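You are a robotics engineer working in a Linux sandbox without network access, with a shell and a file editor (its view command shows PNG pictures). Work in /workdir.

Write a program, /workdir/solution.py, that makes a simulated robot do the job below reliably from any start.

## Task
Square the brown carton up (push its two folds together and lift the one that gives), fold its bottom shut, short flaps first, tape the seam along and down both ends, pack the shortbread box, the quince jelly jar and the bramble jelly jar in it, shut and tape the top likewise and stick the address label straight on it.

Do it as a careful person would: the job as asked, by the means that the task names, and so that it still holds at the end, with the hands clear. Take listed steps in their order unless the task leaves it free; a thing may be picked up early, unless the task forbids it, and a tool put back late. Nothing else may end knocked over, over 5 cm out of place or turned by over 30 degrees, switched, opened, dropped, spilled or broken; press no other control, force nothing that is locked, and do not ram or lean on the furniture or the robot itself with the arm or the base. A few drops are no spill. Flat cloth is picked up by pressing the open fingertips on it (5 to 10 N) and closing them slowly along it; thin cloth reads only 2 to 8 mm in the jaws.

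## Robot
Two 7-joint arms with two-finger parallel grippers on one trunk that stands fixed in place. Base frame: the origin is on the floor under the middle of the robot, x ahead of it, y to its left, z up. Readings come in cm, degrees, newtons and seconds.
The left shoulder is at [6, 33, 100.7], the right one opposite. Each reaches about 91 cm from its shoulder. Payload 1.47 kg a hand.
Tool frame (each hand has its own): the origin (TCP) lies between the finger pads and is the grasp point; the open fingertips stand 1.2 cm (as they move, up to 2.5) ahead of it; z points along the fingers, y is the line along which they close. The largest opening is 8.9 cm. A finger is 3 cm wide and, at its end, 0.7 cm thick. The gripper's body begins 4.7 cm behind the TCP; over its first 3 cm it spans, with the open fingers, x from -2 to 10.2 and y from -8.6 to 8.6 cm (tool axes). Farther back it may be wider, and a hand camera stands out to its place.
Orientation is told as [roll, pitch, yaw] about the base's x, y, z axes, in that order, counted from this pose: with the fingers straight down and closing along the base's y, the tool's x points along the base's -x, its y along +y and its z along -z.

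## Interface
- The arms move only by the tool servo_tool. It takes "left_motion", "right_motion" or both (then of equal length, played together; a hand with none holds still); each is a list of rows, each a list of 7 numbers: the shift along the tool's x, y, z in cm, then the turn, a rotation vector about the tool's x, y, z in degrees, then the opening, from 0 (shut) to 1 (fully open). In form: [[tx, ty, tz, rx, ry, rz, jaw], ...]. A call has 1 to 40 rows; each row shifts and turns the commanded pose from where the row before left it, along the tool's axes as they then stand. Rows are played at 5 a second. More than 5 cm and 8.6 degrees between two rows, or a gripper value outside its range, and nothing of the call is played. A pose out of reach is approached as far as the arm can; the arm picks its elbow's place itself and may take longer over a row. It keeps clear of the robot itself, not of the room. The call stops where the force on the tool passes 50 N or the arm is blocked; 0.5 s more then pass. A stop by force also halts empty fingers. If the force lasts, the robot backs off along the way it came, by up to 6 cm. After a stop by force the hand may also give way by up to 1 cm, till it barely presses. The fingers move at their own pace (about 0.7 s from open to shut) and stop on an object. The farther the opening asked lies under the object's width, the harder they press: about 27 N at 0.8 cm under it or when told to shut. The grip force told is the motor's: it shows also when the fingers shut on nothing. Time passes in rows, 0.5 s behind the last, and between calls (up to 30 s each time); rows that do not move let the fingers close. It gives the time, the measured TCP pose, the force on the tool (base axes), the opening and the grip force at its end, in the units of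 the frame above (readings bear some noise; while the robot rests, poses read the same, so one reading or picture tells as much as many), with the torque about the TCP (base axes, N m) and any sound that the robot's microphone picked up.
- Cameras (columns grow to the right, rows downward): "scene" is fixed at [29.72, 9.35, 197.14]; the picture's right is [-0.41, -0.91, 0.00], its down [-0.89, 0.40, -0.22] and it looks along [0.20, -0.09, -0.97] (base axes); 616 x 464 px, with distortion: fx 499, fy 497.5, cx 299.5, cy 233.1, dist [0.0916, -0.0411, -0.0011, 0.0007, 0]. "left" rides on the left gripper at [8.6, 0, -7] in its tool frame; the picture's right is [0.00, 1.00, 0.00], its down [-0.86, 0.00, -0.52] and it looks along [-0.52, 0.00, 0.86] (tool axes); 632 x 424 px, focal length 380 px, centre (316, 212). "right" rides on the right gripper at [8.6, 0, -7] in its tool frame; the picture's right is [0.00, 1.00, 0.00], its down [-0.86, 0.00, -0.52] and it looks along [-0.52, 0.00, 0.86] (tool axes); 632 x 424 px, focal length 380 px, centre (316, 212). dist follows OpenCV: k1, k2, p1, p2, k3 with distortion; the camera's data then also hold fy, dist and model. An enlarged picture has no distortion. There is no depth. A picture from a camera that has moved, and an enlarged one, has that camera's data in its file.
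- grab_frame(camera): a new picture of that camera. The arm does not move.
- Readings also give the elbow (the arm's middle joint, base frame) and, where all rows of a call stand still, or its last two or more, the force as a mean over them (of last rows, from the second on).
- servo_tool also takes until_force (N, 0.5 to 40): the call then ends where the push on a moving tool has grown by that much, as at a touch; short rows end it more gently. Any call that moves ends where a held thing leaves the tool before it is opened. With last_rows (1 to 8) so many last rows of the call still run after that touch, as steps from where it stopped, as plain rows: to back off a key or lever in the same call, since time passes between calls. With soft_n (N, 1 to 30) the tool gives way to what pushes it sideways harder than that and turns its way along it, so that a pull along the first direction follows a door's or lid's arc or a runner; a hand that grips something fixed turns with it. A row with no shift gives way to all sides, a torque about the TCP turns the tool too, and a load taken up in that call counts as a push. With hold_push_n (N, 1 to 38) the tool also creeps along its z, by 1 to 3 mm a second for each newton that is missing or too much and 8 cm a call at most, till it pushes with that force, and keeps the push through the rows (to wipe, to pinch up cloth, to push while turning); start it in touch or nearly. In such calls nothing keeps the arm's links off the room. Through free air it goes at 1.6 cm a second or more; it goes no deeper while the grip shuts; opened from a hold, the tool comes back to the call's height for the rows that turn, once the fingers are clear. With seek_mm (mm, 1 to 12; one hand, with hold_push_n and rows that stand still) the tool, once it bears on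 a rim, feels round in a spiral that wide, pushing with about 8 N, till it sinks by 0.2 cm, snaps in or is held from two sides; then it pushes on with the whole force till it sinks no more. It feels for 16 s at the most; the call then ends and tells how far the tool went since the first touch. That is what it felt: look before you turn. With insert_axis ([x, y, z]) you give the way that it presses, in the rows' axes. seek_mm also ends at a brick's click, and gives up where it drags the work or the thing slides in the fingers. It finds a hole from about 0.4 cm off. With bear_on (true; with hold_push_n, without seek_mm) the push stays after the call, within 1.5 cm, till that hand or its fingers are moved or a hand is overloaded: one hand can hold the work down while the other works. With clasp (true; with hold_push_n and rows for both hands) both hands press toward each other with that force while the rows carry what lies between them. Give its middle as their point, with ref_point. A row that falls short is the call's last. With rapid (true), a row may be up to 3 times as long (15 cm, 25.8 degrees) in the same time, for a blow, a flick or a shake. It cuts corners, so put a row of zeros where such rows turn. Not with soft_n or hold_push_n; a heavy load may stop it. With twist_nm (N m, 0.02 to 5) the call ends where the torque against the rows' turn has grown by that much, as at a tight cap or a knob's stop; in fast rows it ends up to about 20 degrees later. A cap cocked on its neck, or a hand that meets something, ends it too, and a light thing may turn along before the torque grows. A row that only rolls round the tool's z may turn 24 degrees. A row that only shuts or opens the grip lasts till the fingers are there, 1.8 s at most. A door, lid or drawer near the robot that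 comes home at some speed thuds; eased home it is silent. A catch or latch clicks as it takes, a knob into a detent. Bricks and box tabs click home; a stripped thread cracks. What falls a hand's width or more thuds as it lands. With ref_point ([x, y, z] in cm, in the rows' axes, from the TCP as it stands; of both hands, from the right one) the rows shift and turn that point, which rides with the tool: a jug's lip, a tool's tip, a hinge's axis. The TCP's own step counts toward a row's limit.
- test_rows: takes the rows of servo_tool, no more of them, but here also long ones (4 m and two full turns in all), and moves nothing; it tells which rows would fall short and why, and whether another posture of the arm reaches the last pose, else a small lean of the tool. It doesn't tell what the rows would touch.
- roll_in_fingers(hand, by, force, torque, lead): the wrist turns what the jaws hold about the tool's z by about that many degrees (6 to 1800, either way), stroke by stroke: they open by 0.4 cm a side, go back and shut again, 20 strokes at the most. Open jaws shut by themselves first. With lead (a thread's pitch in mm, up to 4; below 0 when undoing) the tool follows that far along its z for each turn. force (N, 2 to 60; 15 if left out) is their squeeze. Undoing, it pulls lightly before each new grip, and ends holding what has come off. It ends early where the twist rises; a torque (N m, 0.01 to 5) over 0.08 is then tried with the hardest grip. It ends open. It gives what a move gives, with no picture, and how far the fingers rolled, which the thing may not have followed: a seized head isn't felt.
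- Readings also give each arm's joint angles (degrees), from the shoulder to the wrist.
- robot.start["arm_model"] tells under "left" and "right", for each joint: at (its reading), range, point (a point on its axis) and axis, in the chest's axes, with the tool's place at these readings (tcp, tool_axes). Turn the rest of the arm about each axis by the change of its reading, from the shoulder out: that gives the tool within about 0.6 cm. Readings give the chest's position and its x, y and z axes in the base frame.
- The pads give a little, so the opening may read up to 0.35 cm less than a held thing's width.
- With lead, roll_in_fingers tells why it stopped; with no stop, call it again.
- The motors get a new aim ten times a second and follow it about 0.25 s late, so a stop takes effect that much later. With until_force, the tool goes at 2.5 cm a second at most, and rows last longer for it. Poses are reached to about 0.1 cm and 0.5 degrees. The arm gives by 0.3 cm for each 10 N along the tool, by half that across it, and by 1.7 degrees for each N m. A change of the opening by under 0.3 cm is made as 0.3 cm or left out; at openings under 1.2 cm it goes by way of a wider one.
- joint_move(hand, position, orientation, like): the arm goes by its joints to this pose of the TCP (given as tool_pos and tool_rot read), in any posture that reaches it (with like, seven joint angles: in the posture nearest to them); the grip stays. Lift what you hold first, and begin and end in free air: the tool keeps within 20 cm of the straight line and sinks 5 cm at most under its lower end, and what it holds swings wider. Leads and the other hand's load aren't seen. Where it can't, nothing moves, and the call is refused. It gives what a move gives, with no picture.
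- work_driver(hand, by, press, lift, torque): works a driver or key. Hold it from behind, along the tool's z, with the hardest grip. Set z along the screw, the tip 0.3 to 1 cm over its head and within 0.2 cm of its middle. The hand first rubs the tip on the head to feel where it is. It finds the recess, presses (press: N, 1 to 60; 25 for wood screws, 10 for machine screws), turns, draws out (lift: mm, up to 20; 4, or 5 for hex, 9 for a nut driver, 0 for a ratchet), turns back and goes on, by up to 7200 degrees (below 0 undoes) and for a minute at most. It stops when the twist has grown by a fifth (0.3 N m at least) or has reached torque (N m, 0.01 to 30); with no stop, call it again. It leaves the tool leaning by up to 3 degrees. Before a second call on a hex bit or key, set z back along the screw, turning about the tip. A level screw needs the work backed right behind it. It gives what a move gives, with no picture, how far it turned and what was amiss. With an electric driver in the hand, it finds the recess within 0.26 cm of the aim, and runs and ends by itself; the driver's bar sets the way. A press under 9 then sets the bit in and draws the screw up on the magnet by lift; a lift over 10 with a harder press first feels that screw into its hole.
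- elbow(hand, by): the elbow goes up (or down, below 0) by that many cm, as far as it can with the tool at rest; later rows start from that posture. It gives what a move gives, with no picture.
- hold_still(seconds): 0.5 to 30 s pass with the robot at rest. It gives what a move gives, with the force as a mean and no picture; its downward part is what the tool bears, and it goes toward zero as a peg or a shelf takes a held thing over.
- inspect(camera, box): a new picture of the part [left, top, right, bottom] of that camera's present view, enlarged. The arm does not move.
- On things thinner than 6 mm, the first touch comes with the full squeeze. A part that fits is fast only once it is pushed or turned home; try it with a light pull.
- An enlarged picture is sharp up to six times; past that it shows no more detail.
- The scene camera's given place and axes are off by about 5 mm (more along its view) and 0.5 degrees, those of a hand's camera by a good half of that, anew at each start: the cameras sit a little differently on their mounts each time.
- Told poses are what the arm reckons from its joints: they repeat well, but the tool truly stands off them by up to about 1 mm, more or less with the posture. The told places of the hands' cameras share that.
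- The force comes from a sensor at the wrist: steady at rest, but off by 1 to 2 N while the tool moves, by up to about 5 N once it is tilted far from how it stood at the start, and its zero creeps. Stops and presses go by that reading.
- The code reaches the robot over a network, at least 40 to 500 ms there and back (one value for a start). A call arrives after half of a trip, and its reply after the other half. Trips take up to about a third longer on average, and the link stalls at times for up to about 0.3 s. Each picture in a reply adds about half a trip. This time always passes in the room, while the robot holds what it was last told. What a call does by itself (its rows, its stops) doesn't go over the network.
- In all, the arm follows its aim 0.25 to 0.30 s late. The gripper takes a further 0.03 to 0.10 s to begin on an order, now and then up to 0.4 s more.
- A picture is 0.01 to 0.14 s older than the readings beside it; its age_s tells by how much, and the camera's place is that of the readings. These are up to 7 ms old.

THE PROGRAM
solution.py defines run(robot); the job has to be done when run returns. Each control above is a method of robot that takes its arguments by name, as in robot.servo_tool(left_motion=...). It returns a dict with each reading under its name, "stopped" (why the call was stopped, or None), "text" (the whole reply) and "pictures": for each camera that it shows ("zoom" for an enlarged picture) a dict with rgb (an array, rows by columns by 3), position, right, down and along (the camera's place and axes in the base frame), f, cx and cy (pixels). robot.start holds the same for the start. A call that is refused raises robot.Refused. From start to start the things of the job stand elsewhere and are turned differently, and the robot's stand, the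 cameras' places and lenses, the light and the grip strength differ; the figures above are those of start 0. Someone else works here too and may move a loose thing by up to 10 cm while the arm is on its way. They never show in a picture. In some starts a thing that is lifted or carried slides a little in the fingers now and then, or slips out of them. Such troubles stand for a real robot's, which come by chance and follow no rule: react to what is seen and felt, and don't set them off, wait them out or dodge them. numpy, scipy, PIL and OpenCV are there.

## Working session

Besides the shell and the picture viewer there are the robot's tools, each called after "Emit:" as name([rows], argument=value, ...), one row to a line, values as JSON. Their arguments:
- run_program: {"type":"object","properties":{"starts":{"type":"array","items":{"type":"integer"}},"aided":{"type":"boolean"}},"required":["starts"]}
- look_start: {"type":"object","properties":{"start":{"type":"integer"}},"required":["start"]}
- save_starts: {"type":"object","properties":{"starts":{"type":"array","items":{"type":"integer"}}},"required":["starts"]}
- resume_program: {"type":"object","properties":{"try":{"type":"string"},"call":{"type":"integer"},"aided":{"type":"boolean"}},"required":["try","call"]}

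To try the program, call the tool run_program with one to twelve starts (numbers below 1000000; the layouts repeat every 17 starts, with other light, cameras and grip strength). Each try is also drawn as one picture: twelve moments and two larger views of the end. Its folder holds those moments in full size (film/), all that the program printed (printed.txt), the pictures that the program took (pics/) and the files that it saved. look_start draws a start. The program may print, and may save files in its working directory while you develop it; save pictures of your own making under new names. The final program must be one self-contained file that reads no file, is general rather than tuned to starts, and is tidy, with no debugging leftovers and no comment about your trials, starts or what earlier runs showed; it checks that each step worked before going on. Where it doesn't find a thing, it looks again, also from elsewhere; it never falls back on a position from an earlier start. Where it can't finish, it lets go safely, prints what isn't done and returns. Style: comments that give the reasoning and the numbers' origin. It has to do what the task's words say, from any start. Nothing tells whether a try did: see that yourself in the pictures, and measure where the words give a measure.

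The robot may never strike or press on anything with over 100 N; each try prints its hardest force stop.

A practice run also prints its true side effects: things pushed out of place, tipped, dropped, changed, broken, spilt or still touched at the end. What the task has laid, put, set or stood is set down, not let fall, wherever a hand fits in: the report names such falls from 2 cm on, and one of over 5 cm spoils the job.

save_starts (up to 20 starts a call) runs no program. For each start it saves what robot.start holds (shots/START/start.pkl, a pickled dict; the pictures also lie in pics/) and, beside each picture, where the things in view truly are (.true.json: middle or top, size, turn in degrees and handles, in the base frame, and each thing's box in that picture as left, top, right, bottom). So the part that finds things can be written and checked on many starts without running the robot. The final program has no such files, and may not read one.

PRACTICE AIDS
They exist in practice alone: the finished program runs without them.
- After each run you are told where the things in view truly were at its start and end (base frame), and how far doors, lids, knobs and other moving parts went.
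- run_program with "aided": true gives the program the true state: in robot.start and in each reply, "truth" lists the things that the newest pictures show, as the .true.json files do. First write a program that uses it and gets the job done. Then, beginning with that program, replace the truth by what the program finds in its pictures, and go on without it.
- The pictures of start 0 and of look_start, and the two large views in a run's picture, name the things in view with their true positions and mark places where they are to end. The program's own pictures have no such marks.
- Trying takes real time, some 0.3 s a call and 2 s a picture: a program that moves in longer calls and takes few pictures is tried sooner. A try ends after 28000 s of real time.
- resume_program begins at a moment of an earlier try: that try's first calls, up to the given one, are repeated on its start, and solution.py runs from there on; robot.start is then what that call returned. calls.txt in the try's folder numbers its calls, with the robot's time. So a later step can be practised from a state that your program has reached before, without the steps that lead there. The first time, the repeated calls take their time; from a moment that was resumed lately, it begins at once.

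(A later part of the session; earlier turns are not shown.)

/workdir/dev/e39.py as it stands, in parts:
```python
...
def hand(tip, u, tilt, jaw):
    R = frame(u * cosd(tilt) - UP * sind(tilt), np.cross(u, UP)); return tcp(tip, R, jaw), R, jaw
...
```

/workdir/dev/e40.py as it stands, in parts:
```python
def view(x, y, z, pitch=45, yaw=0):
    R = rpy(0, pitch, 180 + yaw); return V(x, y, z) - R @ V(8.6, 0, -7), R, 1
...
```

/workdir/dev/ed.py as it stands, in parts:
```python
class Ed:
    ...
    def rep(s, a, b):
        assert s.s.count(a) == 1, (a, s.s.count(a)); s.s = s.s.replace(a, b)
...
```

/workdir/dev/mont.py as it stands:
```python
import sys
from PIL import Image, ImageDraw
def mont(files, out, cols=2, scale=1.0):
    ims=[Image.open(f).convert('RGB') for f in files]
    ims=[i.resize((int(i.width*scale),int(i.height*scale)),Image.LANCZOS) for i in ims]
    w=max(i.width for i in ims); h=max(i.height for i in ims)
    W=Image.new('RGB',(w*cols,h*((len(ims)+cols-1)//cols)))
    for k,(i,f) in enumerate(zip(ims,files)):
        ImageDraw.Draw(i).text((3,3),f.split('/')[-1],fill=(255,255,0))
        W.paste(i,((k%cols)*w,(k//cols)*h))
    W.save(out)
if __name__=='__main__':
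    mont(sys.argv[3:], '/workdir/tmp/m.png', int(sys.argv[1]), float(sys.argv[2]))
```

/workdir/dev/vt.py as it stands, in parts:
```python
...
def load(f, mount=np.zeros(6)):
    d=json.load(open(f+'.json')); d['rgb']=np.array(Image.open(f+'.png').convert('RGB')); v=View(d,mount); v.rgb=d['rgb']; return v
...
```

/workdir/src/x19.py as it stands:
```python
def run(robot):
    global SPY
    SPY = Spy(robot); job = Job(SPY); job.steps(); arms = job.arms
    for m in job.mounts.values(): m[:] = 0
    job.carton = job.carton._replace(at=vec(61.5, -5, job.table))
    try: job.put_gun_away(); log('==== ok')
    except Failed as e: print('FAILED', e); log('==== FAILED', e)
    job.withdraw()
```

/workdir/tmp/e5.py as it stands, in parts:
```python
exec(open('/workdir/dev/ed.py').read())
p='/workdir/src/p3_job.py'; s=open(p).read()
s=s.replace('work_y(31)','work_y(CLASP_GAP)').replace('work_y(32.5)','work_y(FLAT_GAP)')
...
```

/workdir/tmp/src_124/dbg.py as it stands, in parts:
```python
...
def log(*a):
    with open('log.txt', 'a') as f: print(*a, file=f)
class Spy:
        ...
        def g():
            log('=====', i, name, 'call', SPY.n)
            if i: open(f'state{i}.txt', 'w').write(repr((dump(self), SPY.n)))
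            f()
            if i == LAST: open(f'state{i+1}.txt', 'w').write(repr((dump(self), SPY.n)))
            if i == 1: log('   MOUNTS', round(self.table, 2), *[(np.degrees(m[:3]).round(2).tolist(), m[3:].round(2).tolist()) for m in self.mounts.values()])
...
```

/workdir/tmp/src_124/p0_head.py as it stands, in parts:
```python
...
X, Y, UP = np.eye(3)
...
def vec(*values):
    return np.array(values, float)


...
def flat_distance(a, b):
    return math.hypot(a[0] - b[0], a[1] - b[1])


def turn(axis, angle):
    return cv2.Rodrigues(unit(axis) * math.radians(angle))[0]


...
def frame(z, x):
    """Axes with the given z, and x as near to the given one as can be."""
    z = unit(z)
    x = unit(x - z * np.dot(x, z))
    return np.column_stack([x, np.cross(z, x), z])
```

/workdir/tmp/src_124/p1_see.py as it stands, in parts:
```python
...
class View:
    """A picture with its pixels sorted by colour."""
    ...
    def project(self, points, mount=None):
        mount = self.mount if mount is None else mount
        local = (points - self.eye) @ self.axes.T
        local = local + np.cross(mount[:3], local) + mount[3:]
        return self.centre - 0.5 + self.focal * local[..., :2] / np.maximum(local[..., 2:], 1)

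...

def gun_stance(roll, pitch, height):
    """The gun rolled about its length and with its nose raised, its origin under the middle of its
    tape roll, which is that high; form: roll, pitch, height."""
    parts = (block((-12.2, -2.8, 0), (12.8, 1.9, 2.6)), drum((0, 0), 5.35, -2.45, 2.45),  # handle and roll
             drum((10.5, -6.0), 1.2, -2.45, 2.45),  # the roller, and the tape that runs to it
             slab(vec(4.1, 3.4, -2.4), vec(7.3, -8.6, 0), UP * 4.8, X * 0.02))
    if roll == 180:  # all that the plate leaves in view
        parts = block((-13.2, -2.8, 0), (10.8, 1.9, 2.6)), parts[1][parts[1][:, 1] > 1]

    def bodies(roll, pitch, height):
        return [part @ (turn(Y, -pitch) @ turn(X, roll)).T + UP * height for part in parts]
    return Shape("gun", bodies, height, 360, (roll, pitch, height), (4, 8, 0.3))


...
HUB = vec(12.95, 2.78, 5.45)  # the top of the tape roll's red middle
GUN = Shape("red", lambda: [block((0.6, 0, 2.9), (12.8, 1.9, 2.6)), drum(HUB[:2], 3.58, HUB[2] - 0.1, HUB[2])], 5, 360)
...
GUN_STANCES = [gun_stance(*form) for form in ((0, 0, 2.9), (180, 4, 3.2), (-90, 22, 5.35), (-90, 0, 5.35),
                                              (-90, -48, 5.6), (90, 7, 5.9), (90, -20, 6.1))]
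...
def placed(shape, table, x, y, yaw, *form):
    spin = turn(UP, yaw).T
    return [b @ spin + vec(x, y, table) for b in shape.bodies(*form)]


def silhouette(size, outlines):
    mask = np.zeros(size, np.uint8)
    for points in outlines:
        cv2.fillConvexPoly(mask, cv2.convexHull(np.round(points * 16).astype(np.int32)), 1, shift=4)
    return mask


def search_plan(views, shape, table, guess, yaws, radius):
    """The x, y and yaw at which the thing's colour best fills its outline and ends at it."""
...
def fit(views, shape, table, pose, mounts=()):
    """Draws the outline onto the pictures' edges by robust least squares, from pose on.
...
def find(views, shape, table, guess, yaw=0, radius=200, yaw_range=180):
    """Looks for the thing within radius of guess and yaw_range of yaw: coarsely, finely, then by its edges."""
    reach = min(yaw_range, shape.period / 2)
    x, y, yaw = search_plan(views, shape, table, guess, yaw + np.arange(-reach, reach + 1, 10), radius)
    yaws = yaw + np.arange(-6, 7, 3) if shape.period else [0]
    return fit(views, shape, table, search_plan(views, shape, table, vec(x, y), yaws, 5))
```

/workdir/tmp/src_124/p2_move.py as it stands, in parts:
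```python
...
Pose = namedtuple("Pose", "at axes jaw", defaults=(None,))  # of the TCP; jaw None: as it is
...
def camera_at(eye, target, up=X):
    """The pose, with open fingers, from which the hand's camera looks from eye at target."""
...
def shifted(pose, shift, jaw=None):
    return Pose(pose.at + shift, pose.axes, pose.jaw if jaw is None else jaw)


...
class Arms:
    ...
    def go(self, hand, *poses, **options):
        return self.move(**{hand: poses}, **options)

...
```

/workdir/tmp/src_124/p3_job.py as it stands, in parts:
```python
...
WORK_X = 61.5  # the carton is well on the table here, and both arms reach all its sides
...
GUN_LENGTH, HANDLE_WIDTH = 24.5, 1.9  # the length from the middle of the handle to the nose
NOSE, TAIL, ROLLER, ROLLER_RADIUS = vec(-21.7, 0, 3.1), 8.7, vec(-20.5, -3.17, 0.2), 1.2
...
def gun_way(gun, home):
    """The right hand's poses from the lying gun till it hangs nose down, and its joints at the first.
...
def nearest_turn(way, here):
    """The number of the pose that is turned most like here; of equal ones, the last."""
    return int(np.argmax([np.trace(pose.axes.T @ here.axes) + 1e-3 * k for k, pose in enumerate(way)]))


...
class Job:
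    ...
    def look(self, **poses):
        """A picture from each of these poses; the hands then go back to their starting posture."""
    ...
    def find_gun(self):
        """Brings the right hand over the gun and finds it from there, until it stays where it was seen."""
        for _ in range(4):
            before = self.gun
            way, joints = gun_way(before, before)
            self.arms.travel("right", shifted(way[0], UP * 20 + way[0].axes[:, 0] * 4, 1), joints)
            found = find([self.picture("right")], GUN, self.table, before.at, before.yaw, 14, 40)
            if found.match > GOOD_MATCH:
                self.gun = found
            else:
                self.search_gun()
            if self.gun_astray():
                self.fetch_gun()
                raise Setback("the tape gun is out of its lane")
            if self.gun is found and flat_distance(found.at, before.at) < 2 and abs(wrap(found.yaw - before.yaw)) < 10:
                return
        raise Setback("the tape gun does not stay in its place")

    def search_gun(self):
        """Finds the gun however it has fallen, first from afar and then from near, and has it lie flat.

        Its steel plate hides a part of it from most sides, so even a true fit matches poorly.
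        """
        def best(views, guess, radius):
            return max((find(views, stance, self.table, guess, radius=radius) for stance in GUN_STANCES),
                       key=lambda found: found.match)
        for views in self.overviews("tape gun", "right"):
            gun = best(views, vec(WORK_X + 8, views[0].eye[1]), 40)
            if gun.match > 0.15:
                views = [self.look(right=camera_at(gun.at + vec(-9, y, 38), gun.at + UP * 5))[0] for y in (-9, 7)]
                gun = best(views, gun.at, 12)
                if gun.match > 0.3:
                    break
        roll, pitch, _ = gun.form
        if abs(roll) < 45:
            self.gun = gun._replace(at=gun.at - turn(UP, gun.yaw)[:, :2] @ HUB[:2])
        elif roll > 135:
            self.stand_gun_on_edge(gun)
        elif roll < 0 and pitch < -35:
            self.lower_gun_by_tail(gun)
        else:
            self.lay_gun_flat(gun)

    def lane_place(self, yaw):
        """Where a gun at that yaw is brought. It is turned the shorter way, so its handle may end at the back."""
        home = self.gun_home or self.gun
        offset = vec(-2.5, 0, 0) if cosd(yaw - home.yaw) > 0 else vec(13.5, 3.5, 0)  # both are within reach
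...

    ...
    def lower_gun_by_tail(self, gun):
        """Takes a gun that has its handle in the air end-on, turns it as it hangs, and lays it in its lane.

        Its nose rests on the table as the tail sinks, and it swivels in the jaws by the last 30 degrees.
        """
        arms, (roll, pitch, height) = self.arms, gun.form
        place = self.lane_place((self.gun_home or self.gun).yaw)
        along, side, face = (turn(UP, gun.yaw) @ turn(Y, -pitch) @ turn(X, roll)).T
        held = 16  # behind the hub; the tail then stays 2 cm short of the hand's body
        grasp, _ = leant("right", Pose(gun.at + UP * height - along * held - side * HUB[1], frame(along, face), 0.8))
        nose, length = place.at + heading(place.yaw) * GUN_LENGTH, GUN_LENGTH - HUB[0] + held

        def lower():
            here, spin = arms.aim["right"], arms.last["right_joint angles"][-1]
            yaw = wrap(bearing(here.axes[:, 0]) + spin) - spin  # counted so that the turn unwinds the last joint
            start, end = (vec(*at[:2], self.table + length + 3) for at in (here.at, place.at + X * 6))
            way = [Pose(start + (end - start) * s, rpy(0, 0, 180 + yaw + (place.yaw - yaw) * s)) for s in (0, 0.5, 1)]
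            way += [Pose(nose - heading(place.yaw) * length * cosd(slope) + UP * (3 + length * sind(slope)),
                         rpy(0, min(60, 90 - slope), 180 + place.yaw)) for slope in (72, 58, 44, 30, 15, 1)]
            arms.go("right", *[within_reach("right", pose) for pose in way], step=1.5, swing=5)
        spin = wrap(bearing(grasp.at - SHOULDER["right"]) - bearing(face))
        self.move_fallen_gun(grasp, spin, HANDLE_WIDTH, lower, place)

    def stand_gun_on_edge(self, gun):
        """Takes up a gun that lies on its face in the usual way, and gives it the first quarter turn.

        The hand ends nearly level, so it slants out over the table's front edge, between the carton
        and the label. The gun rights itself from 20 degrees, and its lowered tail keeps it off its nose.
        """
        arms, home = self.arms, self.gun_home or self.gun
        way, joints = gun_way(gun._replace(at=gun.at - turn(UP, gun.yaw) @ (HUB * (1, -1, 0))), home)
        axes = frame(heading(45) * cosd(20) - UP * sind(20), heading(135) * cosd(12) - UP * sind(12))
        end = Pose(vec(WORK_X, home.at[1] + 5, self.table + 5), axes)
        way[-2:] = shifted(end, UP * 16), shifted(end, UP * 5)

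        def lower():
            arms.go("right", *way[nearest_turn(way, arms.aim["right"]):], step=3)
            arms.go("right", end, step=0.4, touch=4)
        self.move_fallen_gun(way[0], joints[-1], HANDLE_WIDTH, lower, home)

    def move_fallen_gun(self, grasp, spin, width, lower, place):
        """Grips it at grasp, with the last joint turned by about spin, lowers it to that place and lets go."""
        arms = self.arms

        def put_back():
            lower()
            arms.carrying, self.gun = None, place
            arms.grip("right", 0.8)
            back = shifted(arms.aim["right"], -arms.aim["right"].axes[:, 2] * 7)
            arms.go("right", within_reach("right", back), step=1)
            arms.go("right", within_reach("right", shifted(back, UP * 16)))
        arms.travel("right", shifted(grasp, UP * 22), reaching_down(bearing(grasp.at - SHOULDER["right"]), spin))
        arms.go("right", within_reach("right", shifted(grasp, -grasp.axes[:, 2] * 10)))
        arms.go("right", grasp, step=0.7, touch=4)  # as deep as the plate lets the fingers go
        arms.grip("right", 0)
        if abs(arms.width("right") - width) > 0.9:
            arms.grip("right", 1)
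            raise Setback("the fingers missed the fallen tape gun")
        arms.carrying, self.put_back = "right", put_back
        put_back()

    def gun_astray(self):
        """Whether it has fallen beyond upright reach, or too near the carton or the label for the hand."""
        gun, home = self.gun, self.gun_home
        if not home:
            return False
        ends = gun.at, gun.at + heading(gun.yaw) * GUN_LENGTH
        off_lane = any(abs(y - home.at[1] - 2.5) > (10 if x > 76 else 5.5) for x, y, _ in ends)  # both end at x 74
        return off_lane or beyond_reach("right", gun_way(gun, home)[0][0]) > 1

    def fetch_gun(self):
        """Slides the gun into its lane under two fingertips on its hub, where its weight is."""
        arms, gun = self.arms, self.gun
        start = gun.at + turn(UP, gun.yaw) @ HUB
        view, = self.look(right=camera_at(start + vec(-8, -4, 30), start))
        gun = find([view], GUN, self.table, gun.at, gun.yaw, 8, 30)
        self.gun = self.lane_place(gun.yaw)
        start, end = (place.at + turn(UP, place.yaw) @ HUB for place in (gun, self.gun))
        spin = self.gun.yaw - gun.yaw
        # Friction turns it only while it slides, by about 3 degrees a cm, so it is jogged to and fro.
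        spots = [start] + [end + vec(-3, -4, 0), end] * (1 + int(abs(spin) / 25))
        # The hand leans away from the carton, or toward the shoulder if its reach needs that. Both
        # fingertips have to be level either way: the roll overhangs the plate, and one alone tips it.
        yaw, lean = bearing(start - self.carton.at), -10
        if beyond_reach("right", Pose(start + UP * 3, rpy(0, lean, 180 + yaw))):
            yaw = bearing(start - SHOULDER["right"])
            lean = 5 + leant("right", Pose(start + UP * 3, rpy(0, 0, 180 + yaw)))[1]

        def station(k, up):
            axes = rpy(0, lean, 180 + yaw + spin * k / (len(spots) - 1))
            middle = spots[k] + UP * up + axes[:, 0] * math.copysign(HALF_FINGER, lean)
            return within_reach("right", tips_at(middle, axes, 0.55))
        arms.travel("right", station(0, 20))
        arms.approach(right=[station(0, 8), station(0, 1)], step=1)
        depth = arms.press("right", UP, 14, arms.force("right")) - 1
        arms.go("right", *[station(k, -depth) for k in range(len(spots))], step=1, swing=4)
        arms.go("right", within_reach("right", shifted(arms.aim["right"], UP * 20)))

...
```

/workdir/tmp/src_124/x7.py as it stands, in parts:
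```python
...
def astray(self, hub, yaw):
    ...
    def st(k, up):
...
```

```bash
cd /workdir && sed -n 1,150p src/p1_see.py; sed -n 180,330p src/p1_see.py
```

```text
# ---------------------------------------------------------------- seeing
#
# Only the hands' cameras are used: they are the truer ones and can go close.
# Each thing is a set of convex bodies of one colour. Its outline is first slid
# over a plan of the table, and then drawn onto the edges in the pictures.

PLAN_STEP = 0.5
PLAN_X = np.arange(35, 105, PLAN_STEP)  # all that the arms reach, and a margin
PLAN_Y = np.arange(-100, 100, PLAN_STEP)
MOUNT_ERROR = vec(*[math.radians(0.3)] * 3, 0.25, 0.25, 0.5)  # of a hand's camera, as specified


class View:
    """A picture with its pixels sorted by colour."""

    def __init__(self, picture, mount):
        self.mount = mount  # turn and shift that correct the camera's told place; shared
        self.eye = vec(*picture["position"])
        self.axes = np.array([picture[k] for k in ("right", "down", "along")], float)
        self.focal, self.centre = picture["f"], vec(picture["cx"], picture["cy"])
        self.size = picture["rgb"].shape[:2]
        # Log ratios of the channels, less those of the green table top, depend neither on
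        # the light's strength nor on its cast. The limits lie midway between the colours.
        logs = np.log(cv2.GaussianBlur(picture["rgb"].astype(np.float32), (0, 0), 0.8) + 4)
        light, red, blue = logs[..., 1], logs[..., 0] - logs[..., 1], logs[..., 2] - logs[..., 1]
        top = (abs(red + 0.12) < 0.16) & (abs(blue + 0.2) < 0.22) & (red + blue < -0.12) & (light > 3.8)
        if not top.any():
            top[:] = True
        light, red, blue = (c - np.median(c[top]) for c in (light, red, blue))
        self.light, self.red, self.blue = light, red, blue
        table = (red > -0.25) & (red - blue < 0.33) & (red + blue < 0.14) & (blue < 0.16) & (light > -1.2)
        dark = (light < -0.9) & (abs(red) < 0.6) & ~table
        white = (light > 0.3) & (red + blue > 0.08) & (red < 0.4)
        self.masks = {
            "table": table,
            "ground": table | ((red > 0.4) & (red < 0.95) & (blue > -0.36 * red) & (light > -1.5)),  # or the floor
            "dark": dark,
            "card": (red > 0.15) & (red < 0.9) & (blue < -0.42 * red) & (red - blue > 0.33),
            "red": ((red + 2.5 * blue > 0.9) & (red > 0.5) & (light + red > -0.7)
                    | (red > 0.38) & (blue > 0.08) & (light > -0.2)),  # or pink with glare
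            "blue": (blue - red > 0.35) & (blue > 0.2) & (red < 0),
            "green": (red < -0.25) & (blue < 0),
            "white": white,
        }
        for name in ("red", "blue", "white"):  # print and glare count as part of a thing
            mask = cv2.medianBlur(self.masks[name].astype(np.uint8), 3)
            for rim in cv2.findContours(mask, cv2.RETR_EXTERNAL, cv2.CHAIN_APPROX_SIMPLE)[0]:
                hull = cv2.convexHull(rim)
                whole = cv2.contourArea(rim) > 0.8 * cv2.contourArea(hull)
                cv2.drawContours(mask, [hull if whole else rim], -1, 1, cv2.FILLED)
            self.masks[name] = mask > 0
        self.masks["gun"] = self.masks["red"] | ((red - blue > 1.15) & ~dark)  # its handle, hub and orange tape
        # The box is green round white panels, which join its parts where glare has split them.
        green = cv2.medianBlur(self.masks["green"].astype(np.uint8), 3)
        _, patches = cv2.connectedComponents(cv2.dilate(green | self.masks["white"], np.ones((5, 5), np.uint8)))
        for patch in np.unique(patches[green > 0]):
            cv2.fillConvexPoly(green, cv2.convexHull(cv2.findNonZero(green * (patches == patch))), 1)
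        self.masks["green"] = green > 0

    def against(self, colour):
        """Where a thing of that colour surely is not.

        Card bears tape and print and has dark edges; glare may whiten any colour.
        """
        if colour == "card":
            return self.masks["ground"]
        return ~self.masks[colour] & ((self.light < 0.3) | (colour == "white"))

    def project(self, points, mount=None):
        mount = self.mount if mount is None else mount
        local = (points - self.eye) @ self.axes.T
        local = local + np.cross(mount[:3], local) + mount[3:]
        return self.centre - 0.5 + self.focal * local[..., :2] / np.maximum(local[..., 2:], 1)

    def sample(self, image, pixels):
        """The image at these pixels; zero outside the picture."""
        return cv2.remap(image.astype(np.float32), pixels.astype(np.float32), None, cv2.INTER_LINEAR)

    def plan(self, image, height):
        """The image laid onto the plan's grid at that height."""
        grid = np.dstack(np.broadcast_arrays(PLAN_X[:, None], PLAN_Y[None], height))
        return self.sample(image, self.project(grid))


def slab(corner, *edges):
    """A body is given by its corners."""
    return np.array([corner + i * edges[0] + j * edges[1] + k * edges[2]
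                     for i in (0, 1) for j in (0, 1) for k in (0, 1)])


def block(middle, size):
    return slab(vec(*middle) - vec(*size) / 2, *np.diag(size))


def drum(middle, radius, low, high):
    return np.array([vec(*middle, z) + heading(a) * radius for a in range(0, 360, 15) for z in (low, high)])


def carton_bodies(skew, first, second):
    """The twelve panels: x along the carton, z toward the first end, origin between the walls.

    skew is the angle between the walls; first and second are how far the flaps of the two
    ends are folded in, in the order front (-y), +x, back, -x.
    """
    across = heading(skew) * WIDTH
    start = -X * LENGTH / 2 - Y * WIDTH / 2
    corners = [start, start + X * LENGTH, start + X * LENGTH + across, start + across]
    bodies = []
    for i in range(4):
        a, b = corners[i], corners[(i + 1) % 4]
        along = unit(b - a)
        out = vec(along[1], -along[0], 0)
        height = SHORT_WALL if i % 2 else LONG_WALL
        lap, inset = 0.15, 0.22  # a wall runs on past its crease; a flap stops short of it
        bodies.append(slab(a - along * lap - UP * height / 2, b - a + 2 * lap * along, UP * height, out * BOARD))
        for end, angle in ((UP, first[i]), (-UP, second[i])):
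            bodies.append(slab(a + along * inset + end * height / 2, b - a - 2 * inset * along,
                               (end * cosd(angle) - out * sind(angle)) * FLAP,
                               (out * cosd(angle) + end * sind(angle)) * BOARD))
    return bodies


# bodies(*form) gives the bodies over the origin on the table. form holds the expected values
# of what may bend, slack their spread. level is the height at which the plan is searched,
# period the turn after which the thing looks the same (0 if round).
Shape = namedtuple("Shape", "colour bodies level period form slack", defaults=((), ()))
Found = namedtuple("Found", "at yaw form match")


def lying(skew, slack, far_shut=False):
    """The carton on a long wall, its origin under that wall's middle; form: skew, flaps."""
    def bodies(skew, *flaps):
        onto_side = np.array([[1, 0, 0], [0, 0, -1], [0, 1, 0]])
        return [b @ onto_side.T + UP * SIDE for b in carton_bodies(skew, flaps[:4], flaps[4:])]
    flaps = [0] * 4 + [90 * far_shut] * 4
    return Shape("card", bodies, 0.5 + 6 * sind(skew), 360 if far_shut or skew < 80 else 180,
                 (skew, *flaps), (slack, *[0.1 + slack / 4] * 8))


def standing(foot, short=0, far=0, near=0, slack=6):
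    """The carton on an end, foot under the walls' middle; form: skew, upper flaps, lower flaps."""
    def bodies(skew, *flaps):
        return [b - X * WIDTH / 2 * cosd(skew) + UP * foot for b in carton_bodies(skew, flaps[:4], flaps[4:])]
    lower, give = (90, 0.1) if foot == SHUT_END else (0, 2)
    return Shape("card", bodies, foot, 180, (90, near, short, far, short, *[lower] * 4),
                 (1.5, *[slack] * 4, *[give] * 4))


def label_at(height, droop=0, slack=0.1):
SHORTBREAD = Shape("green", lambda: [block((0, 0, 2.25), (11, 5, 4.5))], 3, 180)
QUINCE, BRAMBLE = (Shape(c, lambda: [drum((0, 0), 2.25, 5.0, 6.0)], 5.5, 0) for c in ("red", "blue"))  # their lids


def fallen_lid(colour):
    """The lid of a jar that lies on its side, with its axis along x."""
    return Shape(colour, lambda: [drum((0, 0), 2.25, -0.5, 0.5) @ turn(Y, 90) + UP * 2.6], 3, 180)


def placed(shape, table, x, y, yaw, *form):
    spin = turn(UP, yaw).T
    return [b @ spin + vec(x, y, table) for b in shape.bodies(*form)]


def silhouette(size, outlines):
    mask = np.zeros(size, np.uint8)
    for points in outlines:
        cv2.fillConvexPoly(mask, cv2.convexHull(np.round(points * 16).astype(np.int32)), 1, shift=4)
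    return mask


def search_plan(views, shape, table, guess, yaws, radius):
    """The x, y and yaw at which the thing's colour best fills its outline and ends at it."""
    level = table + shape.level
    evidence = []
    for view in views:
        mine = view.masks[shape.colour]
        hidden = view.masks["dark"] & ~mine & (shape.colour != "white")  # behind a finger
        evidence.append(view.plan(np.where(mine, 1, -1) * ~hidden, level))
    witnesses = sum(view.plan(np.ones(view.size), level) for view in views)
    allowed = np.hypot(PLAN_X[:, None] - guess[0], PLAN_Y[None] - guess[1]) < radius
    half = 60  # cells; the flat carton reaches 25 cm from its origin
    best = (-np.inf,)
    for yaw in yaws:
        bodies = placed(shape, table, *guess[:2], yaw, *shape.form)
        score = 0
        for view, seen in zip(views, evidence):
            cast = [view.eye + (b - view.eye) * (level - view.eye[2]) / (b[:, 2:] - view.eye[2]) for b in bodies]
            inner = silhouette((2 * half + 1,) * 2, [(c[:, 1::-1] - guess[1::-1]) / PLAN_STEP + half for c in cast])
            ring = cv2.dilate(inner, np.ones((5, 5), np.uint8)) - inner
            pattern = (inner / inner.sum() - ring / ring.sum()).astype(np.float32)
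            score = score + cv2.filter2D(seen, -1, pattern, borderType=cv2.BORDER_CONSTANT)
        score /= np.maximum(1, cv2.filter2D(witnesses, -1, abs(pattern) / 2))  # the mean over the views
        i, j = np.unravel_index(np.argmax(np.where(allowed, score, -np.inf)), allowed.shape)
        best = max(best, (score[i, j], PLAN_X[i], PLAN_Y[j], yaw))
    return vec(*best[1:])


def edge_matches(view, shape, bodies, span):
    """Points on the outline (as weights on the bodies' corners), their outward normals, and how
    many pixels out from each the picture's edge lies (nan where there is none within span)."""
    outlines = [view.project(b) for b in bodies]
    corners = np.vstack(outlines)
    weights, normals, first = [], [], 0
    for points in outlines:
        hull = cv2.convexHull(points.astype(np.float32), returnPoints=False).ravel() + first
        for i, j in zip(hull, np.roll(hull, -1)):
            step = corners[j] - corners[i]
            count = int(np.clip(np.linalg.norm(step) / 4 + 0.5, 0, 100))
            for share in (np.arange(count) + 0.5) / max(count, 1):
                row = np.zeros(len(corners))
                row[[i, j]] = 1 - share, share
                weights.append(row)
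                normals.append(unit(step) @ [[0, -1], [1, 0]])
        first += len(points)
    weights, normals = np.reshape(weights, (-1, len(corners))), np.reshape(normals, (-1, 2))
    if len(weights):
        beyond = (weights @ corners)[:, None] + normals[:, None] * vec(2, 4)[:, None]
        free = view.sample(1 - silhouette(view.size, outlines), beyond).min(1) > 0.6
        weights, normals = weights[free], normals[free]
    if not len(weights):
        return weights, normals, np.zeros(0)
    steps = np.arange(-span - 3, span + 4.0)
    lines = (weights @ corners)[:, None] + normals[:, None] * steps[:, None]
    mine = view.sample(view.masks[shape.colour], lines)
    rest = view.sample(view.against(shape.colour), lines)
    edge = ((rest[:, 3:-3] < 0.5) & (rest[:, 4:-2] >= 0.5) & (rest[:, 6:] >= 0.5)
            & (np.maximum(mine[:, :-6], mine[:, 2:-4]) > 0.5))
    where = steps[3:-3] + (0.5 - rest[:, 3:-3]) / np.maximum(rest[:, 4:-2] - rest[:, 3:-3], 1e-3)
    where = np.where(edge, where, np.inf)
    offsets = where[np.arange(len(where)), np.argmin(abs(where), 1)]
    return weights, normals, np.where(np.isfinite(offsets), offsets, np.nan)


def agreement(views, shape, bodies):
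    """Near 1 if the colour fills the outline and ends there, to 0.3 cm; parts out of view count against it."""
    right = wrong = in_view = 0
    for view in views:
        outlines = [view.project(b) for b in bodies]
        corners = np.vstack(outlines)
        in_view += np.mean(np.all((corners > 0) & (corners < view.size[::-1]), 1))
        inside = silhouette(view.size, outlines)
        cm = view.focal / np.linalg.norm(bodies[0].mean(0) - view.eye)
        depth, gap = (cv2.distanceTransform(m, cv2.DIST_L2, 3) / cm for m in (inside, 1 - inside))
        mine = view.masks[shape.colour]
        hidden = view.masks["dark"] & ~mine
        right += np.sum(mine & (depth > 0))
        wrong += (np.sum(view.against(shape.colour) & ~hidden & (depth > 0.3)) + np.sum(mine & (gap > 0.3) & (gap < 2))
                  + 0.1 * np.sum(hidden & (depth > 0.3)))
    return min(1, in_view) * right / max(1, right + 5 * wrong)


def fit(views, shape, table, pose, mounts=()):
    """Draws the outline onto the pictures' edges by robust least squares, from pose on.

    The given camera mounts are fitted along with it and corrected in place.
    """
    own = 3 + len(shape.form)
    values = np.concatenate([pose, shape.form, *mounts])
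    prior = np.concatenate([pose, shape.form, np.zeros(6 * len(mounts))])
    spread = np.concatenate([[5, 5, 20], shape.slack, *[MOUNT_ERROR] * len(mounts)])

    def projected(values):
        corners = np.vstack(placed(shape, table, *values[:own]))
        trial = {id(m): values[own + 6 * k:own + 6 * k + 6] for k, m in enumerate(mounts)}
        return [view.project(corners, trial.get(id(view.mount))) for view in views]

    for span in (18, 14, 10, 7, 5, 4, 3, 3):  # pixels, from the plan's coarseness down to the edges' blur
        bodies = placed(shape, table, *values[:own])
        matches = [edge_matches(view, shape, bodies, span) for view in views]
        offsets = np.concatenate([m[2] for m in matches])
        seen = np.isfinite(offsets)
        if seen.sum() < 12:
            return Found(vec(*values[:2], table), values[2], values[3:own], 0.0)

        def outward(values):
            return np.concatenate([np.sum(w @ p * n, 1) for (w, n, _), p in zip(matches, projected(values))])[seen]

        base = outward(values)
        slope = np.array([outward(values + d) - base for d in np.diag(spread * 1e-3)]).T * 1e3
        step = np.zeros(len(values))
        for _ in range(4):
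            # Neighbours on one edge share their error, so each counts as good to 2 pixels only.
            trust = 1 / (1 + ((offsets[seen] - slope @ step) / (span / 3)) ** 2) / 2 ** 2
            step = np.linalg.solve(slope.T * trust @ slope + np.eye(len(step)),
                                   slope.T * trust @ offsets[seen] + (prior - values) / spread)
        values = values + step * spread
        for k, mount in enumerate(mounts):
            mount[:] = values[own + 6 * k:own + 6 * k + 6]
    match = agreement(views, shape, placed(shape, table, *values[:own]))
    return Found(vec(*values[:2], table), values[2], values[3:own], match)


def find(views, shape, table, guess, yaw=0, radius=200, yaw_range=180):
    """Looks for the thing within radius of guess and yaw_range of yaw: coarsely, finely, then by its edges."""
    reach = min(yaw_range, shape.period / 2)
    x, y, yaw = search_plan(views, shape, table, guess, yaw + np.arange(-reach, reach + 1, 10), radius)
    yaws = yaw + np.arange(-6, 7, 3) if shape.period else [0]
    return fit(views, shape, table, search_plan(views, shape, table, vec(x, y), yaws, 5))
```

```bash
cd /workdir && python - <<'EOF'
exec(open('/workdir/dev/ed.py').read())
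with Ed('p1_see.py') as rep:
    rep('''    return fit(views, shape, table, search_plan(views, shape, table, vec(x, y), yaws, 5))
''', '''    return fit(views, shape, table, search_plan(views, shape, table, vec(x, y), yaws, 5))


def find_fallen_gun(views, table, guess, radius):
    """The stance that agrees best. The carton's tape is as orange as the roll, so half the handle has to show red."""
    def rated(stance):
        found = find(views, stance, table, guess, radius=radius)
        handle = placed(stance, table, *found.at[:2], found.yaw, *found.form)[0]
        red = np.concatenate([view.masks["red"][silhouette(view.size, [view.project(handle)]) > 0] for view in views])
        return found._replace(match=found.match * min(1, 2 * red.sum() / max(1, red.size)))
    return max(map(rated, GUN_STANCES), key=lambda found: found.match)
''')
    rep('''def gun_stance(roll, pitch, height):''', '''def gun_axes(yaw, roll, pitch):
    """Toward the gun's nose, toward its tape roll, and from its plate to its face."""
    return (turn(UP, yaw) @ turn(Y, -pitch) @ turn(X, roll)).T


def gun_stance(roll, pitch, height):''')
    rep("part @ (turn(Y, -pitch) @ turn(X, roll)).T + UP", "part @ gun_axes(0, roll, pitch) + UP")
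EOF
cat > dev/st2.py <<'EOF'
import json, sys, glob, re, numpy as np
from multiprocessing import Pool
from PIL import Image
exec(open('/workdir/src/p0_head.py').read() + open('/workdir/src/p1_see.py').read())
cv2.setNumThreads(1)
def V(p):
    d = json.load(open(p + '.json')); d['rgb'] = np.array(Image.open(p + '.png').convert('RGB')); return View(d, np.zeros(6))
def one(a):
    d, p, qs = a
    v = V(f'{d}/{p}'); vs = [V(f'{d}/{q}') for q in qs]
    old = lambda vs, at, r: max((find(vs, s, 74, at, radius=r) for s in GUN_STANCES), key=lambda f: f.match)
    g0 = old([v], vec(69.5, v.eye[1]), 40); g1 = find_fallen_gun([v], 74, vec(69.5, v.eye[1]), 40)
    h0 = old(vs, g0.at, 12); h1 = find_fallen_gun(vs, 74, g1.at, 12)
    f = lambda g: f'{g.match:.2f} {g.at[0]:.0f},{g.at[1]:.0f} y{g.yaw:.0f} r{g.form[0]:.0f} p{g.form[1]:.0f}'
    return f'{d[14:]} {p[:4]} | {f(g0)} -> {g1.match:.2f} {"" if flat_distance(g0.at, g1.at) < 3 else f(g1)} | {f(h0)} -> {h1.match:.2f} {"" if np.allclose(h0.form, h1.form, atol=10) and flat_distance(h0.at, h1.at) < 3 else f(h1)}'
jobs = []
for d in sorted(glob.glob('/workdir/runs/*')):
    try: pics = re.findall(r'PIC (\S+) (search_gun|overviews)', open(d + '/log.txt').read())
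    except FileNotFoundError: continue
    jobs += [(d, p, [q for q, _ in pics[i + 1:i + 3]]) for i, (p, w) in enumerate(pics) if w == 'overviews' and i + 2 < len(pics) and pics[i + 1][1] == 'search_gun']
with Pool(6) as P: print(*P.map(one, jobs), sep='\n')
EOF
nproc; time python dev/st2.py
```

```text
2
092_start123 v443 | 0.35 79,-17 y-141 r-92 p20 -> 0.35  | 0.45 79,-18 y-141 r-91 p21 -> 0.45 
095_start30 v113 | 0.66 70,-26 y87 r-88 p16 -> 0.66  | 0.60 70,-26 y88 r-94 p15 -> 0.60 
096_start18 v097 | 0.44 70,-5 y-118 r-92 p22 -> 0.44  | 0.47 70,-5 y-118 r-88 p21 -> 0.47 
096_start18 v116 | 0.67 62,-3 y-165 r4 p2 -> 0.67  | 0.63 62,-3 y-165 r2 p-1 -> 0.63 
097_start33 v110 | 0.56 66,-50 y94 r-94 p-3 -> 0.56  | 0.55 66,-50 y93 r-96 p-3 -> 0.55 
097_start33 v129 | 0.56 66,-49 y92 r-94 p-3 -> 0.56  | 0.55 66,-50 y91 r-95 p-3 -> 0.55 
098_start27 v099 | 0.72 56,-28 y-158 r-91 p22 -> 0.72  | 0.40 56,-28 y-157 r-91 p22 -> 0.40 
104_start27 v035 | 0.62 66,-28 y38 r3 p1 -> 0.62  | 0.71 66,-28 y37 r4 p-2 -> 0.71 
105_start117 v494 | 0.68 72,-5 y-141 r-4 p1 -> 0.68  | 0.70 72,-5 y-141 r-1 p-3 -> 0.70 
106_start134 v361 | 0.20 69,30 y-45 r-90 p-52 -> 0.00 0.00 70,21 y-179 r0 p5 | 0.40 65,20 y-47 r94 p10 -> 0.00 0.00 68,18 y-47 r1 p-7
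106_start134 v381 | 0.22 69,30 y-47 r-90 p-50 -> 0.00 0.00 70,21 y-179 r0 p5 | 0.46 64,20 y-57 r-93 p22 -> 0.00 0.00 67,15 y-69 r-2 p-3
106_start134 v401 | 0.21 69,30 y-44 r-90 p-52 -> 0.00 0.00 70,22 y-154 r-0 p3 | 0.50 64,21 y-56 r-88 p13 -> 0.00 0.00 60,25 y132 r-1 p-2
107_start126 v255 | 0.28 78,-31 y-96 r87 p-0 -> 0.27 0.27 72,-23 y183 r-100 p29 | 0.39 69,-31 y-52 r2 p5 -> 0.23 0.23 77,-27 y7 r-90 p17
108_start134 v232 | 0.28 74,-9 y-115 r-92 p22 -> 0.28  | 0.50 74,-9 y-112 r-83 p17 -> 0.50 
109_start126 v270 | 0.29 61,7 y-41 r-88 p28 -> 0.29  | 0.41 61,7 y-42 r-89 p28 -> 0.41 
109_start126 v294 | 0.32 65,7 y-26 r91 p-17 -> 0.32  | 0.48 61,6 y-49 r-89 p26 -> 0.48 
109_start126 v318 | 0.28 61,6 y-47 r-89 p26 -> 0.28  | 0.40 61,6 y-48 r-89 p26 -> 0.40 
109_start126 v366 | 0.33 64,8 y-59 r-88 p21 -> 0.33  | 0.48 64,8 y-59 r-88 p21 -> 0.48 
109_start126 v405 | 0.44 65,-1 y29 r-95 p-45 -> 0.44  | 0.66 65,1 y-69 r-1 p-0 -> 0.66 
116_start215 v525 | 0.62 68,-28 y-1 r-91 p-65 -> 0.45 0.45 62,-28 y5 r93 p-40 | 0.44 62,-28 y0 r-92 p34 -> 0.44 
116_start222 v525 | 0.65 82,-17 y139 r2 p2 -> 0.65  | 0.80 81,-17 y138 r-1 p-1 -> 0.80 
116_start222 v551 | 0.66 83,-16 y139 r2 p2 -> 0.66  | 0.80 82,-16 y138 r-1 p-1 -> 0.80 
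116_start222 v576 | 0.64 84,-16 y136 r2 p1 -> 0.64  | 0.79 83,-16 y135 r-1 p-0 -> 0.79 
116_start222 v601 | 0.50 82,-16 y125 r-90 p1 -> 0.45  | 0.72 84,-15 y132 r-2 p-0 -> 0.72 
117_start222 v436 | 0.67 82,-17 y139 r1 p1 -> 0.67  | 0.78 81,-17 y138 r-1 p-1 -> 0.78 
117_start222 v461 | 0.65 81,-17 y139 r2 p1 -> 0.65  | 0.80 81,-17 y138 r-1 p-1 -> 0.80 
117_start222 v486 | 0.65 81,-17 y138 r1 p2 -> 0.65  | 0.79 81,-17 y137 r-1 p-1 -> 0.79 
118_start215 v175 | 0.76 63,-21 y2 r-80 p-48 -> 0.76  | 0.63 63,-22 y-0 r-93 p-49 -> 0.63 
118_start215 v196 | 0.79 65,-29 y4 r178 p-6 -> 0.79  | 0.66 65,-29 y4 r182 p5 -> 0.66 
118_start215 v205 | 0.85 65,-29 y9 r176 p-3 -> 0.85  | 0.63 65,-29 y4 r182 p5 -> 0.63 
123_start213 v190 | 0.67 66,-23 y2 r-82 p-48 -> 0.67  | 0.61 66,-24 y-1 r-93 p-49 -> 0.61 
123_start213 v243 | 0.73 70,-29 y5 r177 p-4 -> 0.73  | 0.59 70,-29 y6 r183 p3 -> 0.59 
123_start213 v266 | 0.46 60,-25 y-22 r-82 p34 -> 0.46  | 0.37 60,-26 y-24 r-92 p35 -> 0.37 
123_start213 v341 | 0.59 71,-15 y56 r-93 p-23 -> 0.59  | 0.75 71,-14 y56 r-92 p-26 -> 0.75 
125_start235 v609 | 0.38 64,-45 y70 r180 p2 -> 0.38  | 0.61 64,-45 y69 r170 p2 -> 0.61 
125_start235 v632 | 0.79 64,-35 y-24 r179 p-4 -> 0.79  | 0.70 64,-35 y-26 r174 p4 -> 0.70 
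125_start235 v655 | 0.21 69,-6 y-19 r93 p-46 -> 0.00  | 0.55 63,-8 y119 r87 p42 -> 0.00 0.00 60,-1 y99 r3 p2
125_start235 v673 | 0.22 67,-9 y-26 r-88 p-39 -> 0.00 0.00 63,-2 y-6 r1 p-5 | 0.44 67,-10 y123 r86 p45 -> 0.00 0.00 69,-10 y-78 r-0 p7
125_start235 v691 | 0.19 74,-1 y-4 r91 p-39 -> 0.00 0.00 72,6 y-43 r1 p3 | 0.42 68,-6 y126 r96 p31 -> 0.00 0.00 71,-6 y-61 r-6 p-11
125_start235 v709 | 0.18 77,2 y-5 r91 p-33 -> 0.00 0.00 80,3 y-34 r-1 p-4 | 0.41 67,2 y-47 r-87 p-14 -> 0.00 0.00 71,-6 y-69 r1 p-1
real	5m3.913s
user	9m58.665s
sys	0m2.320s
```

```bash
cd /workdir && D=runs/107_start126; ls $D/v25[3-9]*.png $D/v26[0-2]*.png; python dev/mont.py 3 0.8 $(ls $D/v25[5-9]*.png $D/v26[0-2]*.png | head -3)
```

```text
runs/107_start126/v255_right.png
runs/107_start126/v259_right.pngls: cannot access 'runs/107_start126/v26[0-2]*.png': No such file or directory
ls: cannot access 'runs/107_start126/v26[0-2]*.png': No such file or directory
```

View /workdir/tmp/m.png

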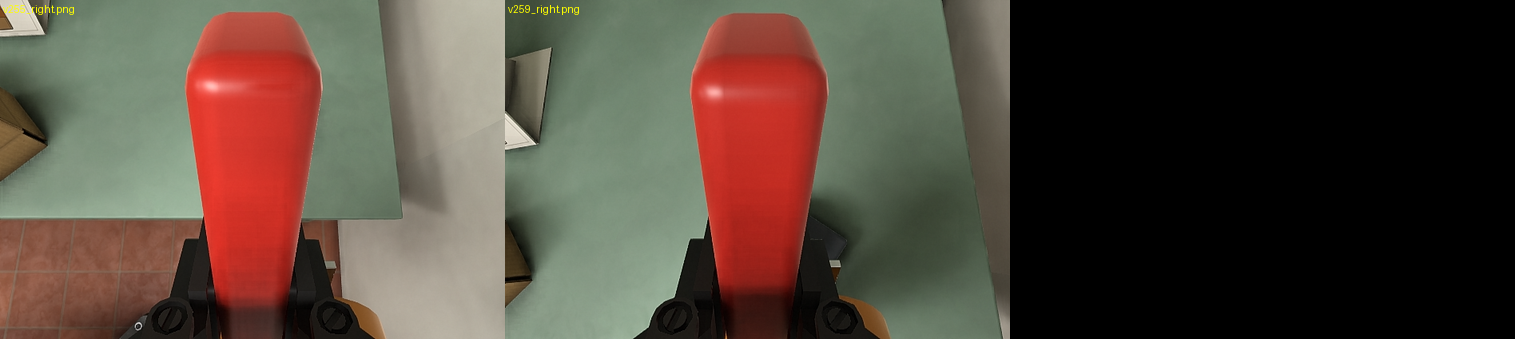

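```bash
cd /workdir && python - <<'EOF'
exec(open('/workdir/dev/ed.py').read())
s = open('/workdir/src/p3_job.py').read()
a = s.index('    def stand_gun_on_edge'); b = s.index('    def move_fallen_gun')
old_edge = s[a:b]
with Ed('p3_job.py') as rep:
    rep(old_edge, '''    def raise_gun_handle(self, gun):
        """Takes up a gun that lies on its face in the usual way, and stands it on its roll and roller.

        That is the first quarter turn. The hand ends nearly level, slanting out between the carton
        and the label.
        """
        arms, home, hub = self.arms, self.gun_home or self.gun, HUB * (1, -1, 1)
        gun = gun._replace(at=gun.at - turn(UP, gun.yaw)[:, :2] @ hub[:2])
        if self.astray(gun):
            self.fetch_gun(gun, hub)
            return
        way, joints = gun_way(gun, home)
        along, side, face = gun_axes(-40, -96, -48)
        held = HUB[0] - GUN_LENGTH - NOSE[0]  # behind the hub
        end = Pose(vec(WORK_X + 7, home.at[1] + 2, self.table + 5.6) - along * held - side * HUB[1],
                   frame(face, -along))
        way[-1:] = shifted(end, UP * 8), shifted(end, UP * 2.5)

        def lower():
            arms.go("right", *way[nearest_turn(way, arms.aim["right"]):], step=3)
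            arms.go("right", shifted(end, -UP), step=0.4, touch=4)
        self.move_fallen_gun(way[0], joints[-1], HANDLE_WIDTH, lower, home)

''')
    rep('''            if self.gun_astray():
                self.fetch_gun()
                raise''', '''            if self.astray(self.gun):
                hub = self.gun.at + turn(UP, self.gun.yaw) @ HUB
                views = self.look(right=camera_at(hub + vec(-8, -4, 30), hub))
                self.fetch_gun(find(views, GUN, self.table, self.gun.at, self.gun.yaw, 8, 30), HUB)
                raise''')
    rep('''        def best(views, guess, radius):
            return max((find(views, stance, self.table, guess, radius=radius) for stance in GUN_STANCES),
                       key=lambda found: found.match)
''', '')
    rep("gun = best(views, vec(WORK_X + 8, views[0].eye[1]), 40)", "gun = find_fallen_gun(views, self.table, vec(WORK_X + 8, views[0].eye[1]), 40)")
    rep("gun = best(views, gun.at, 12)", "gun = find_fallen_gun(views, self.table, gun.at, 12)")
    rep("self.stand_gun_on_edge(gun)", "self.raise_gun_handle(gun)")
    rep("(turn(UP, gun.yaw) @ turn(Y, -pitch) @ turn(X, roll)).T", "gun_axes(gun.yaw, roll, pitch)")
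    rep('''    def gun_astray(self):
        """Whether it has fallen beyond upright reach, or too near the carton or the label for the hand."""
        gun, home = self.gun, self.gun_home
''', '''    def astray(self, gun):
        """Whether the gun has fallen beyond upright reach, or too near the carton or the label for the hand."""
        home = self.gun_home
''')
    rep('''    def fetch_gun(self):
        """Slides the gun into its lane under two fingertips on its hub, where its weight is."""
        arms, gun = self.arms, self.gun
        start = gun.at + turn(UP, gun.yaw) @ HUB
        view, = self.look(right=camera_at(start + vec(-8, -4, 30), start))
        gun = find([view], GUN, self.table, gun.at, gun.yaw, 8, 30)
        self.gun = self.lane_place(gun.yaw)
        start, end = (place.at + turn(UP, place.yaw) @ HUB for place in (gun, self.gun))
''', '''    def fetch_gun(self, gun, hub):
        """Slides the gun into its lane under two fingertips on its hub, where its weight is."""
        arms, self.gun = self.arms, self.lane_place(gun.yaw)
        start, end = (place.at + turn(UP, place.yaw) @ hub for place in (gun, self.gun))
''')
EOF
python - <<'EOF'
exec(open('/workdir/src/p0_head.py').read() + open('/workdir/src/p1_see.py').read())
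print(gun_axes(-40,-96,-48).round(2)); print(gun_axes(-40,-84,-48).round(2))
EOF
```

```text
[[ 0.51 -0.43 -0.74]
 [-0.63  0.39 -0.67]
 [ 0.58  0.81 -0.07]]
[[ 0.51 -0.43 -0.74]
 [-0.5   0.56 -0.67]
 [ 0.7   0.71  0.07]]
```

```bash
cd /workdir && src/mk from=114:201:7 x19.py && cat > src/gl2 <<'EOF'
#!/bin/bash
# gl2 RUN: gun log with only the best fits
grep -v "FIT card" /workdir/runs/$1*/log.txt | grep -v -E "^\S+ \[[0-9]+\] (look|overviews|search_gun|withdraw|gun_is_home)" | grep -v -E "FIT gun.* m0\.[0-3]" | grep -v " PIC " | sed 's/: the force on the tool changed.*/ TOUCH/' | cut -c1-170
EOF
chmod +x src/gl2
```

```text
114_start201 call 604
```

Emit:
resume_program(try="124_start235", call=535, aided=true)

```text
start 235: the program ran to its end; ended at 1481 s after 126 calls; force stops 0; side effects: none; picture: runs/126_start235/film.png
truly, at the start (base frame, cm): brown carton middle [62.9, -3.2, 74.2], turned -96.0 degrees; shortbread box middle [78.1, 17.1, 76.2], turned 78.0 degrees; brown carton inside top [59.0, -2.8, 80.3], turned -96.0 degrees; quince jelly jar middle [58.7, 18.5, 77.0], turned -88.0 degrees; bramble jelly jar middle [56.5, 30.4, 77.0], turned 97.0 degrees; address label middle [73.0, -49.1, 81.5], turned -88.0 degrees; brown carton back bottom flap middle [54.0, -14.3, 75.0], turned to 0.0 degrees (shut 90.0, open 0.0); brown carton back wall middle [61.6, -15.1, 75.0], turned to 178.0 degrees (shut 90.0, open 0.0); brown carton front bottom flap middle [55.3, -2.3, 74.2], turned to 0.0 degrees (shut 90.0, open 0.0); brown carton left bottom flap middle [56.2, 2.1, 74.8], turned to 0.0 degrees (shut 90.0, open 0.0); brown carton left wall middle [63.4, 1.3, 74.8], turned to 2.0 degrees (shut 90.0, open 0.0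); brown carton back top flap middle [69.2, -16.0, 75.0], turned to 0.0 degrees (shut 90.0, open 0.0); brown carton front top flap middle [70.5, -4.0, 74.2], turned to 0.0 degrees (shut 90.0, open 0.0); brown carton left top flap middle [70.6, 0.5, 74.8], turned to 0.0 degrees (shut 90.0, open 0.0); red tape gun middle [71.9, -33.8, 76.9], turned 5.0 degrees
truly, at the end (base frame, cm): brown carton middle [73.3, 1.4, 78.7], turned -48.0 degrees; address label middle [73.7, -49.6, 81.5], turned -86.0 degrees; red tape gun middle [71.8, -33.8, 76.9], turned 5.0 degrees; brown carton back top flap middle [66.4, -4.9, 83.3], turned to 90.3 degrees (shut 90.0, open 0.0); brown carton left top flap middle [63.6, 2.9, 82.9], turned to 89.9 degrees (shut 90.0, open 0.0); brown carton right top flap middle [73.8, -8.4, 82.9], turned to 89.9 degrees (shut 90.0, open 0.0); brown carton back wall middle [64.1, -6.9, 78.7], turned to 90.2 degrees (shut 90.0, open 0.0); brown carton left wall middle [61.5, 5.2, 78.7], turned to 89.8 degrees (shut 90.0, open 0.0); label stand middle [75.7, -49.1, 77.7], turned -88.0 degrees; brown carton front top flap middle [71.0, -0.7, 83.3], turned to 90.3 degrees (shut 90.0, open 0.0)
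truly, parts that move: brown carton back bottom flap turns from 90 (shut) to 0 (open) degrees: 0 at the start, 0 to 0 on the way, 0 at the end; brown carton back wall turns from 90 (shut) to 0 (open) degrees: 178 at the start, 90.2 to 178 on the way, 90.2 at the end; brown carton front bottom flap turns from 90 (shut) to 0 (open) degrees: 0 at the start, 0 to 0 on the way, 0 at the end; brown carton left bottom flap turns from 90 (shut) to 0 (open) degrees: 0 at the start, 0 to 0 on the way, 0 at the end; brown carton left wall turns from 90 (shut) to 0 (open) degrees: 2 at the start, 2 to 89.8 on the way, 89.8 at the end; brown carton back top flap turns from 90 (shut) to 0 (open) degrees: 0 at the start, 0 to 90.3 on the way, 90.3 at the end; brown carton front top flap turns from 90 (shut) to 0 (open) degrees: 0 at the start, 0 to 90.3 on the way, 90.3 at the end; brown carton left top flap turns from 90 (shut) to 0 (open) degrees: 0 at the start, 0 to 89.9 on the way, 89.9 at the end
```

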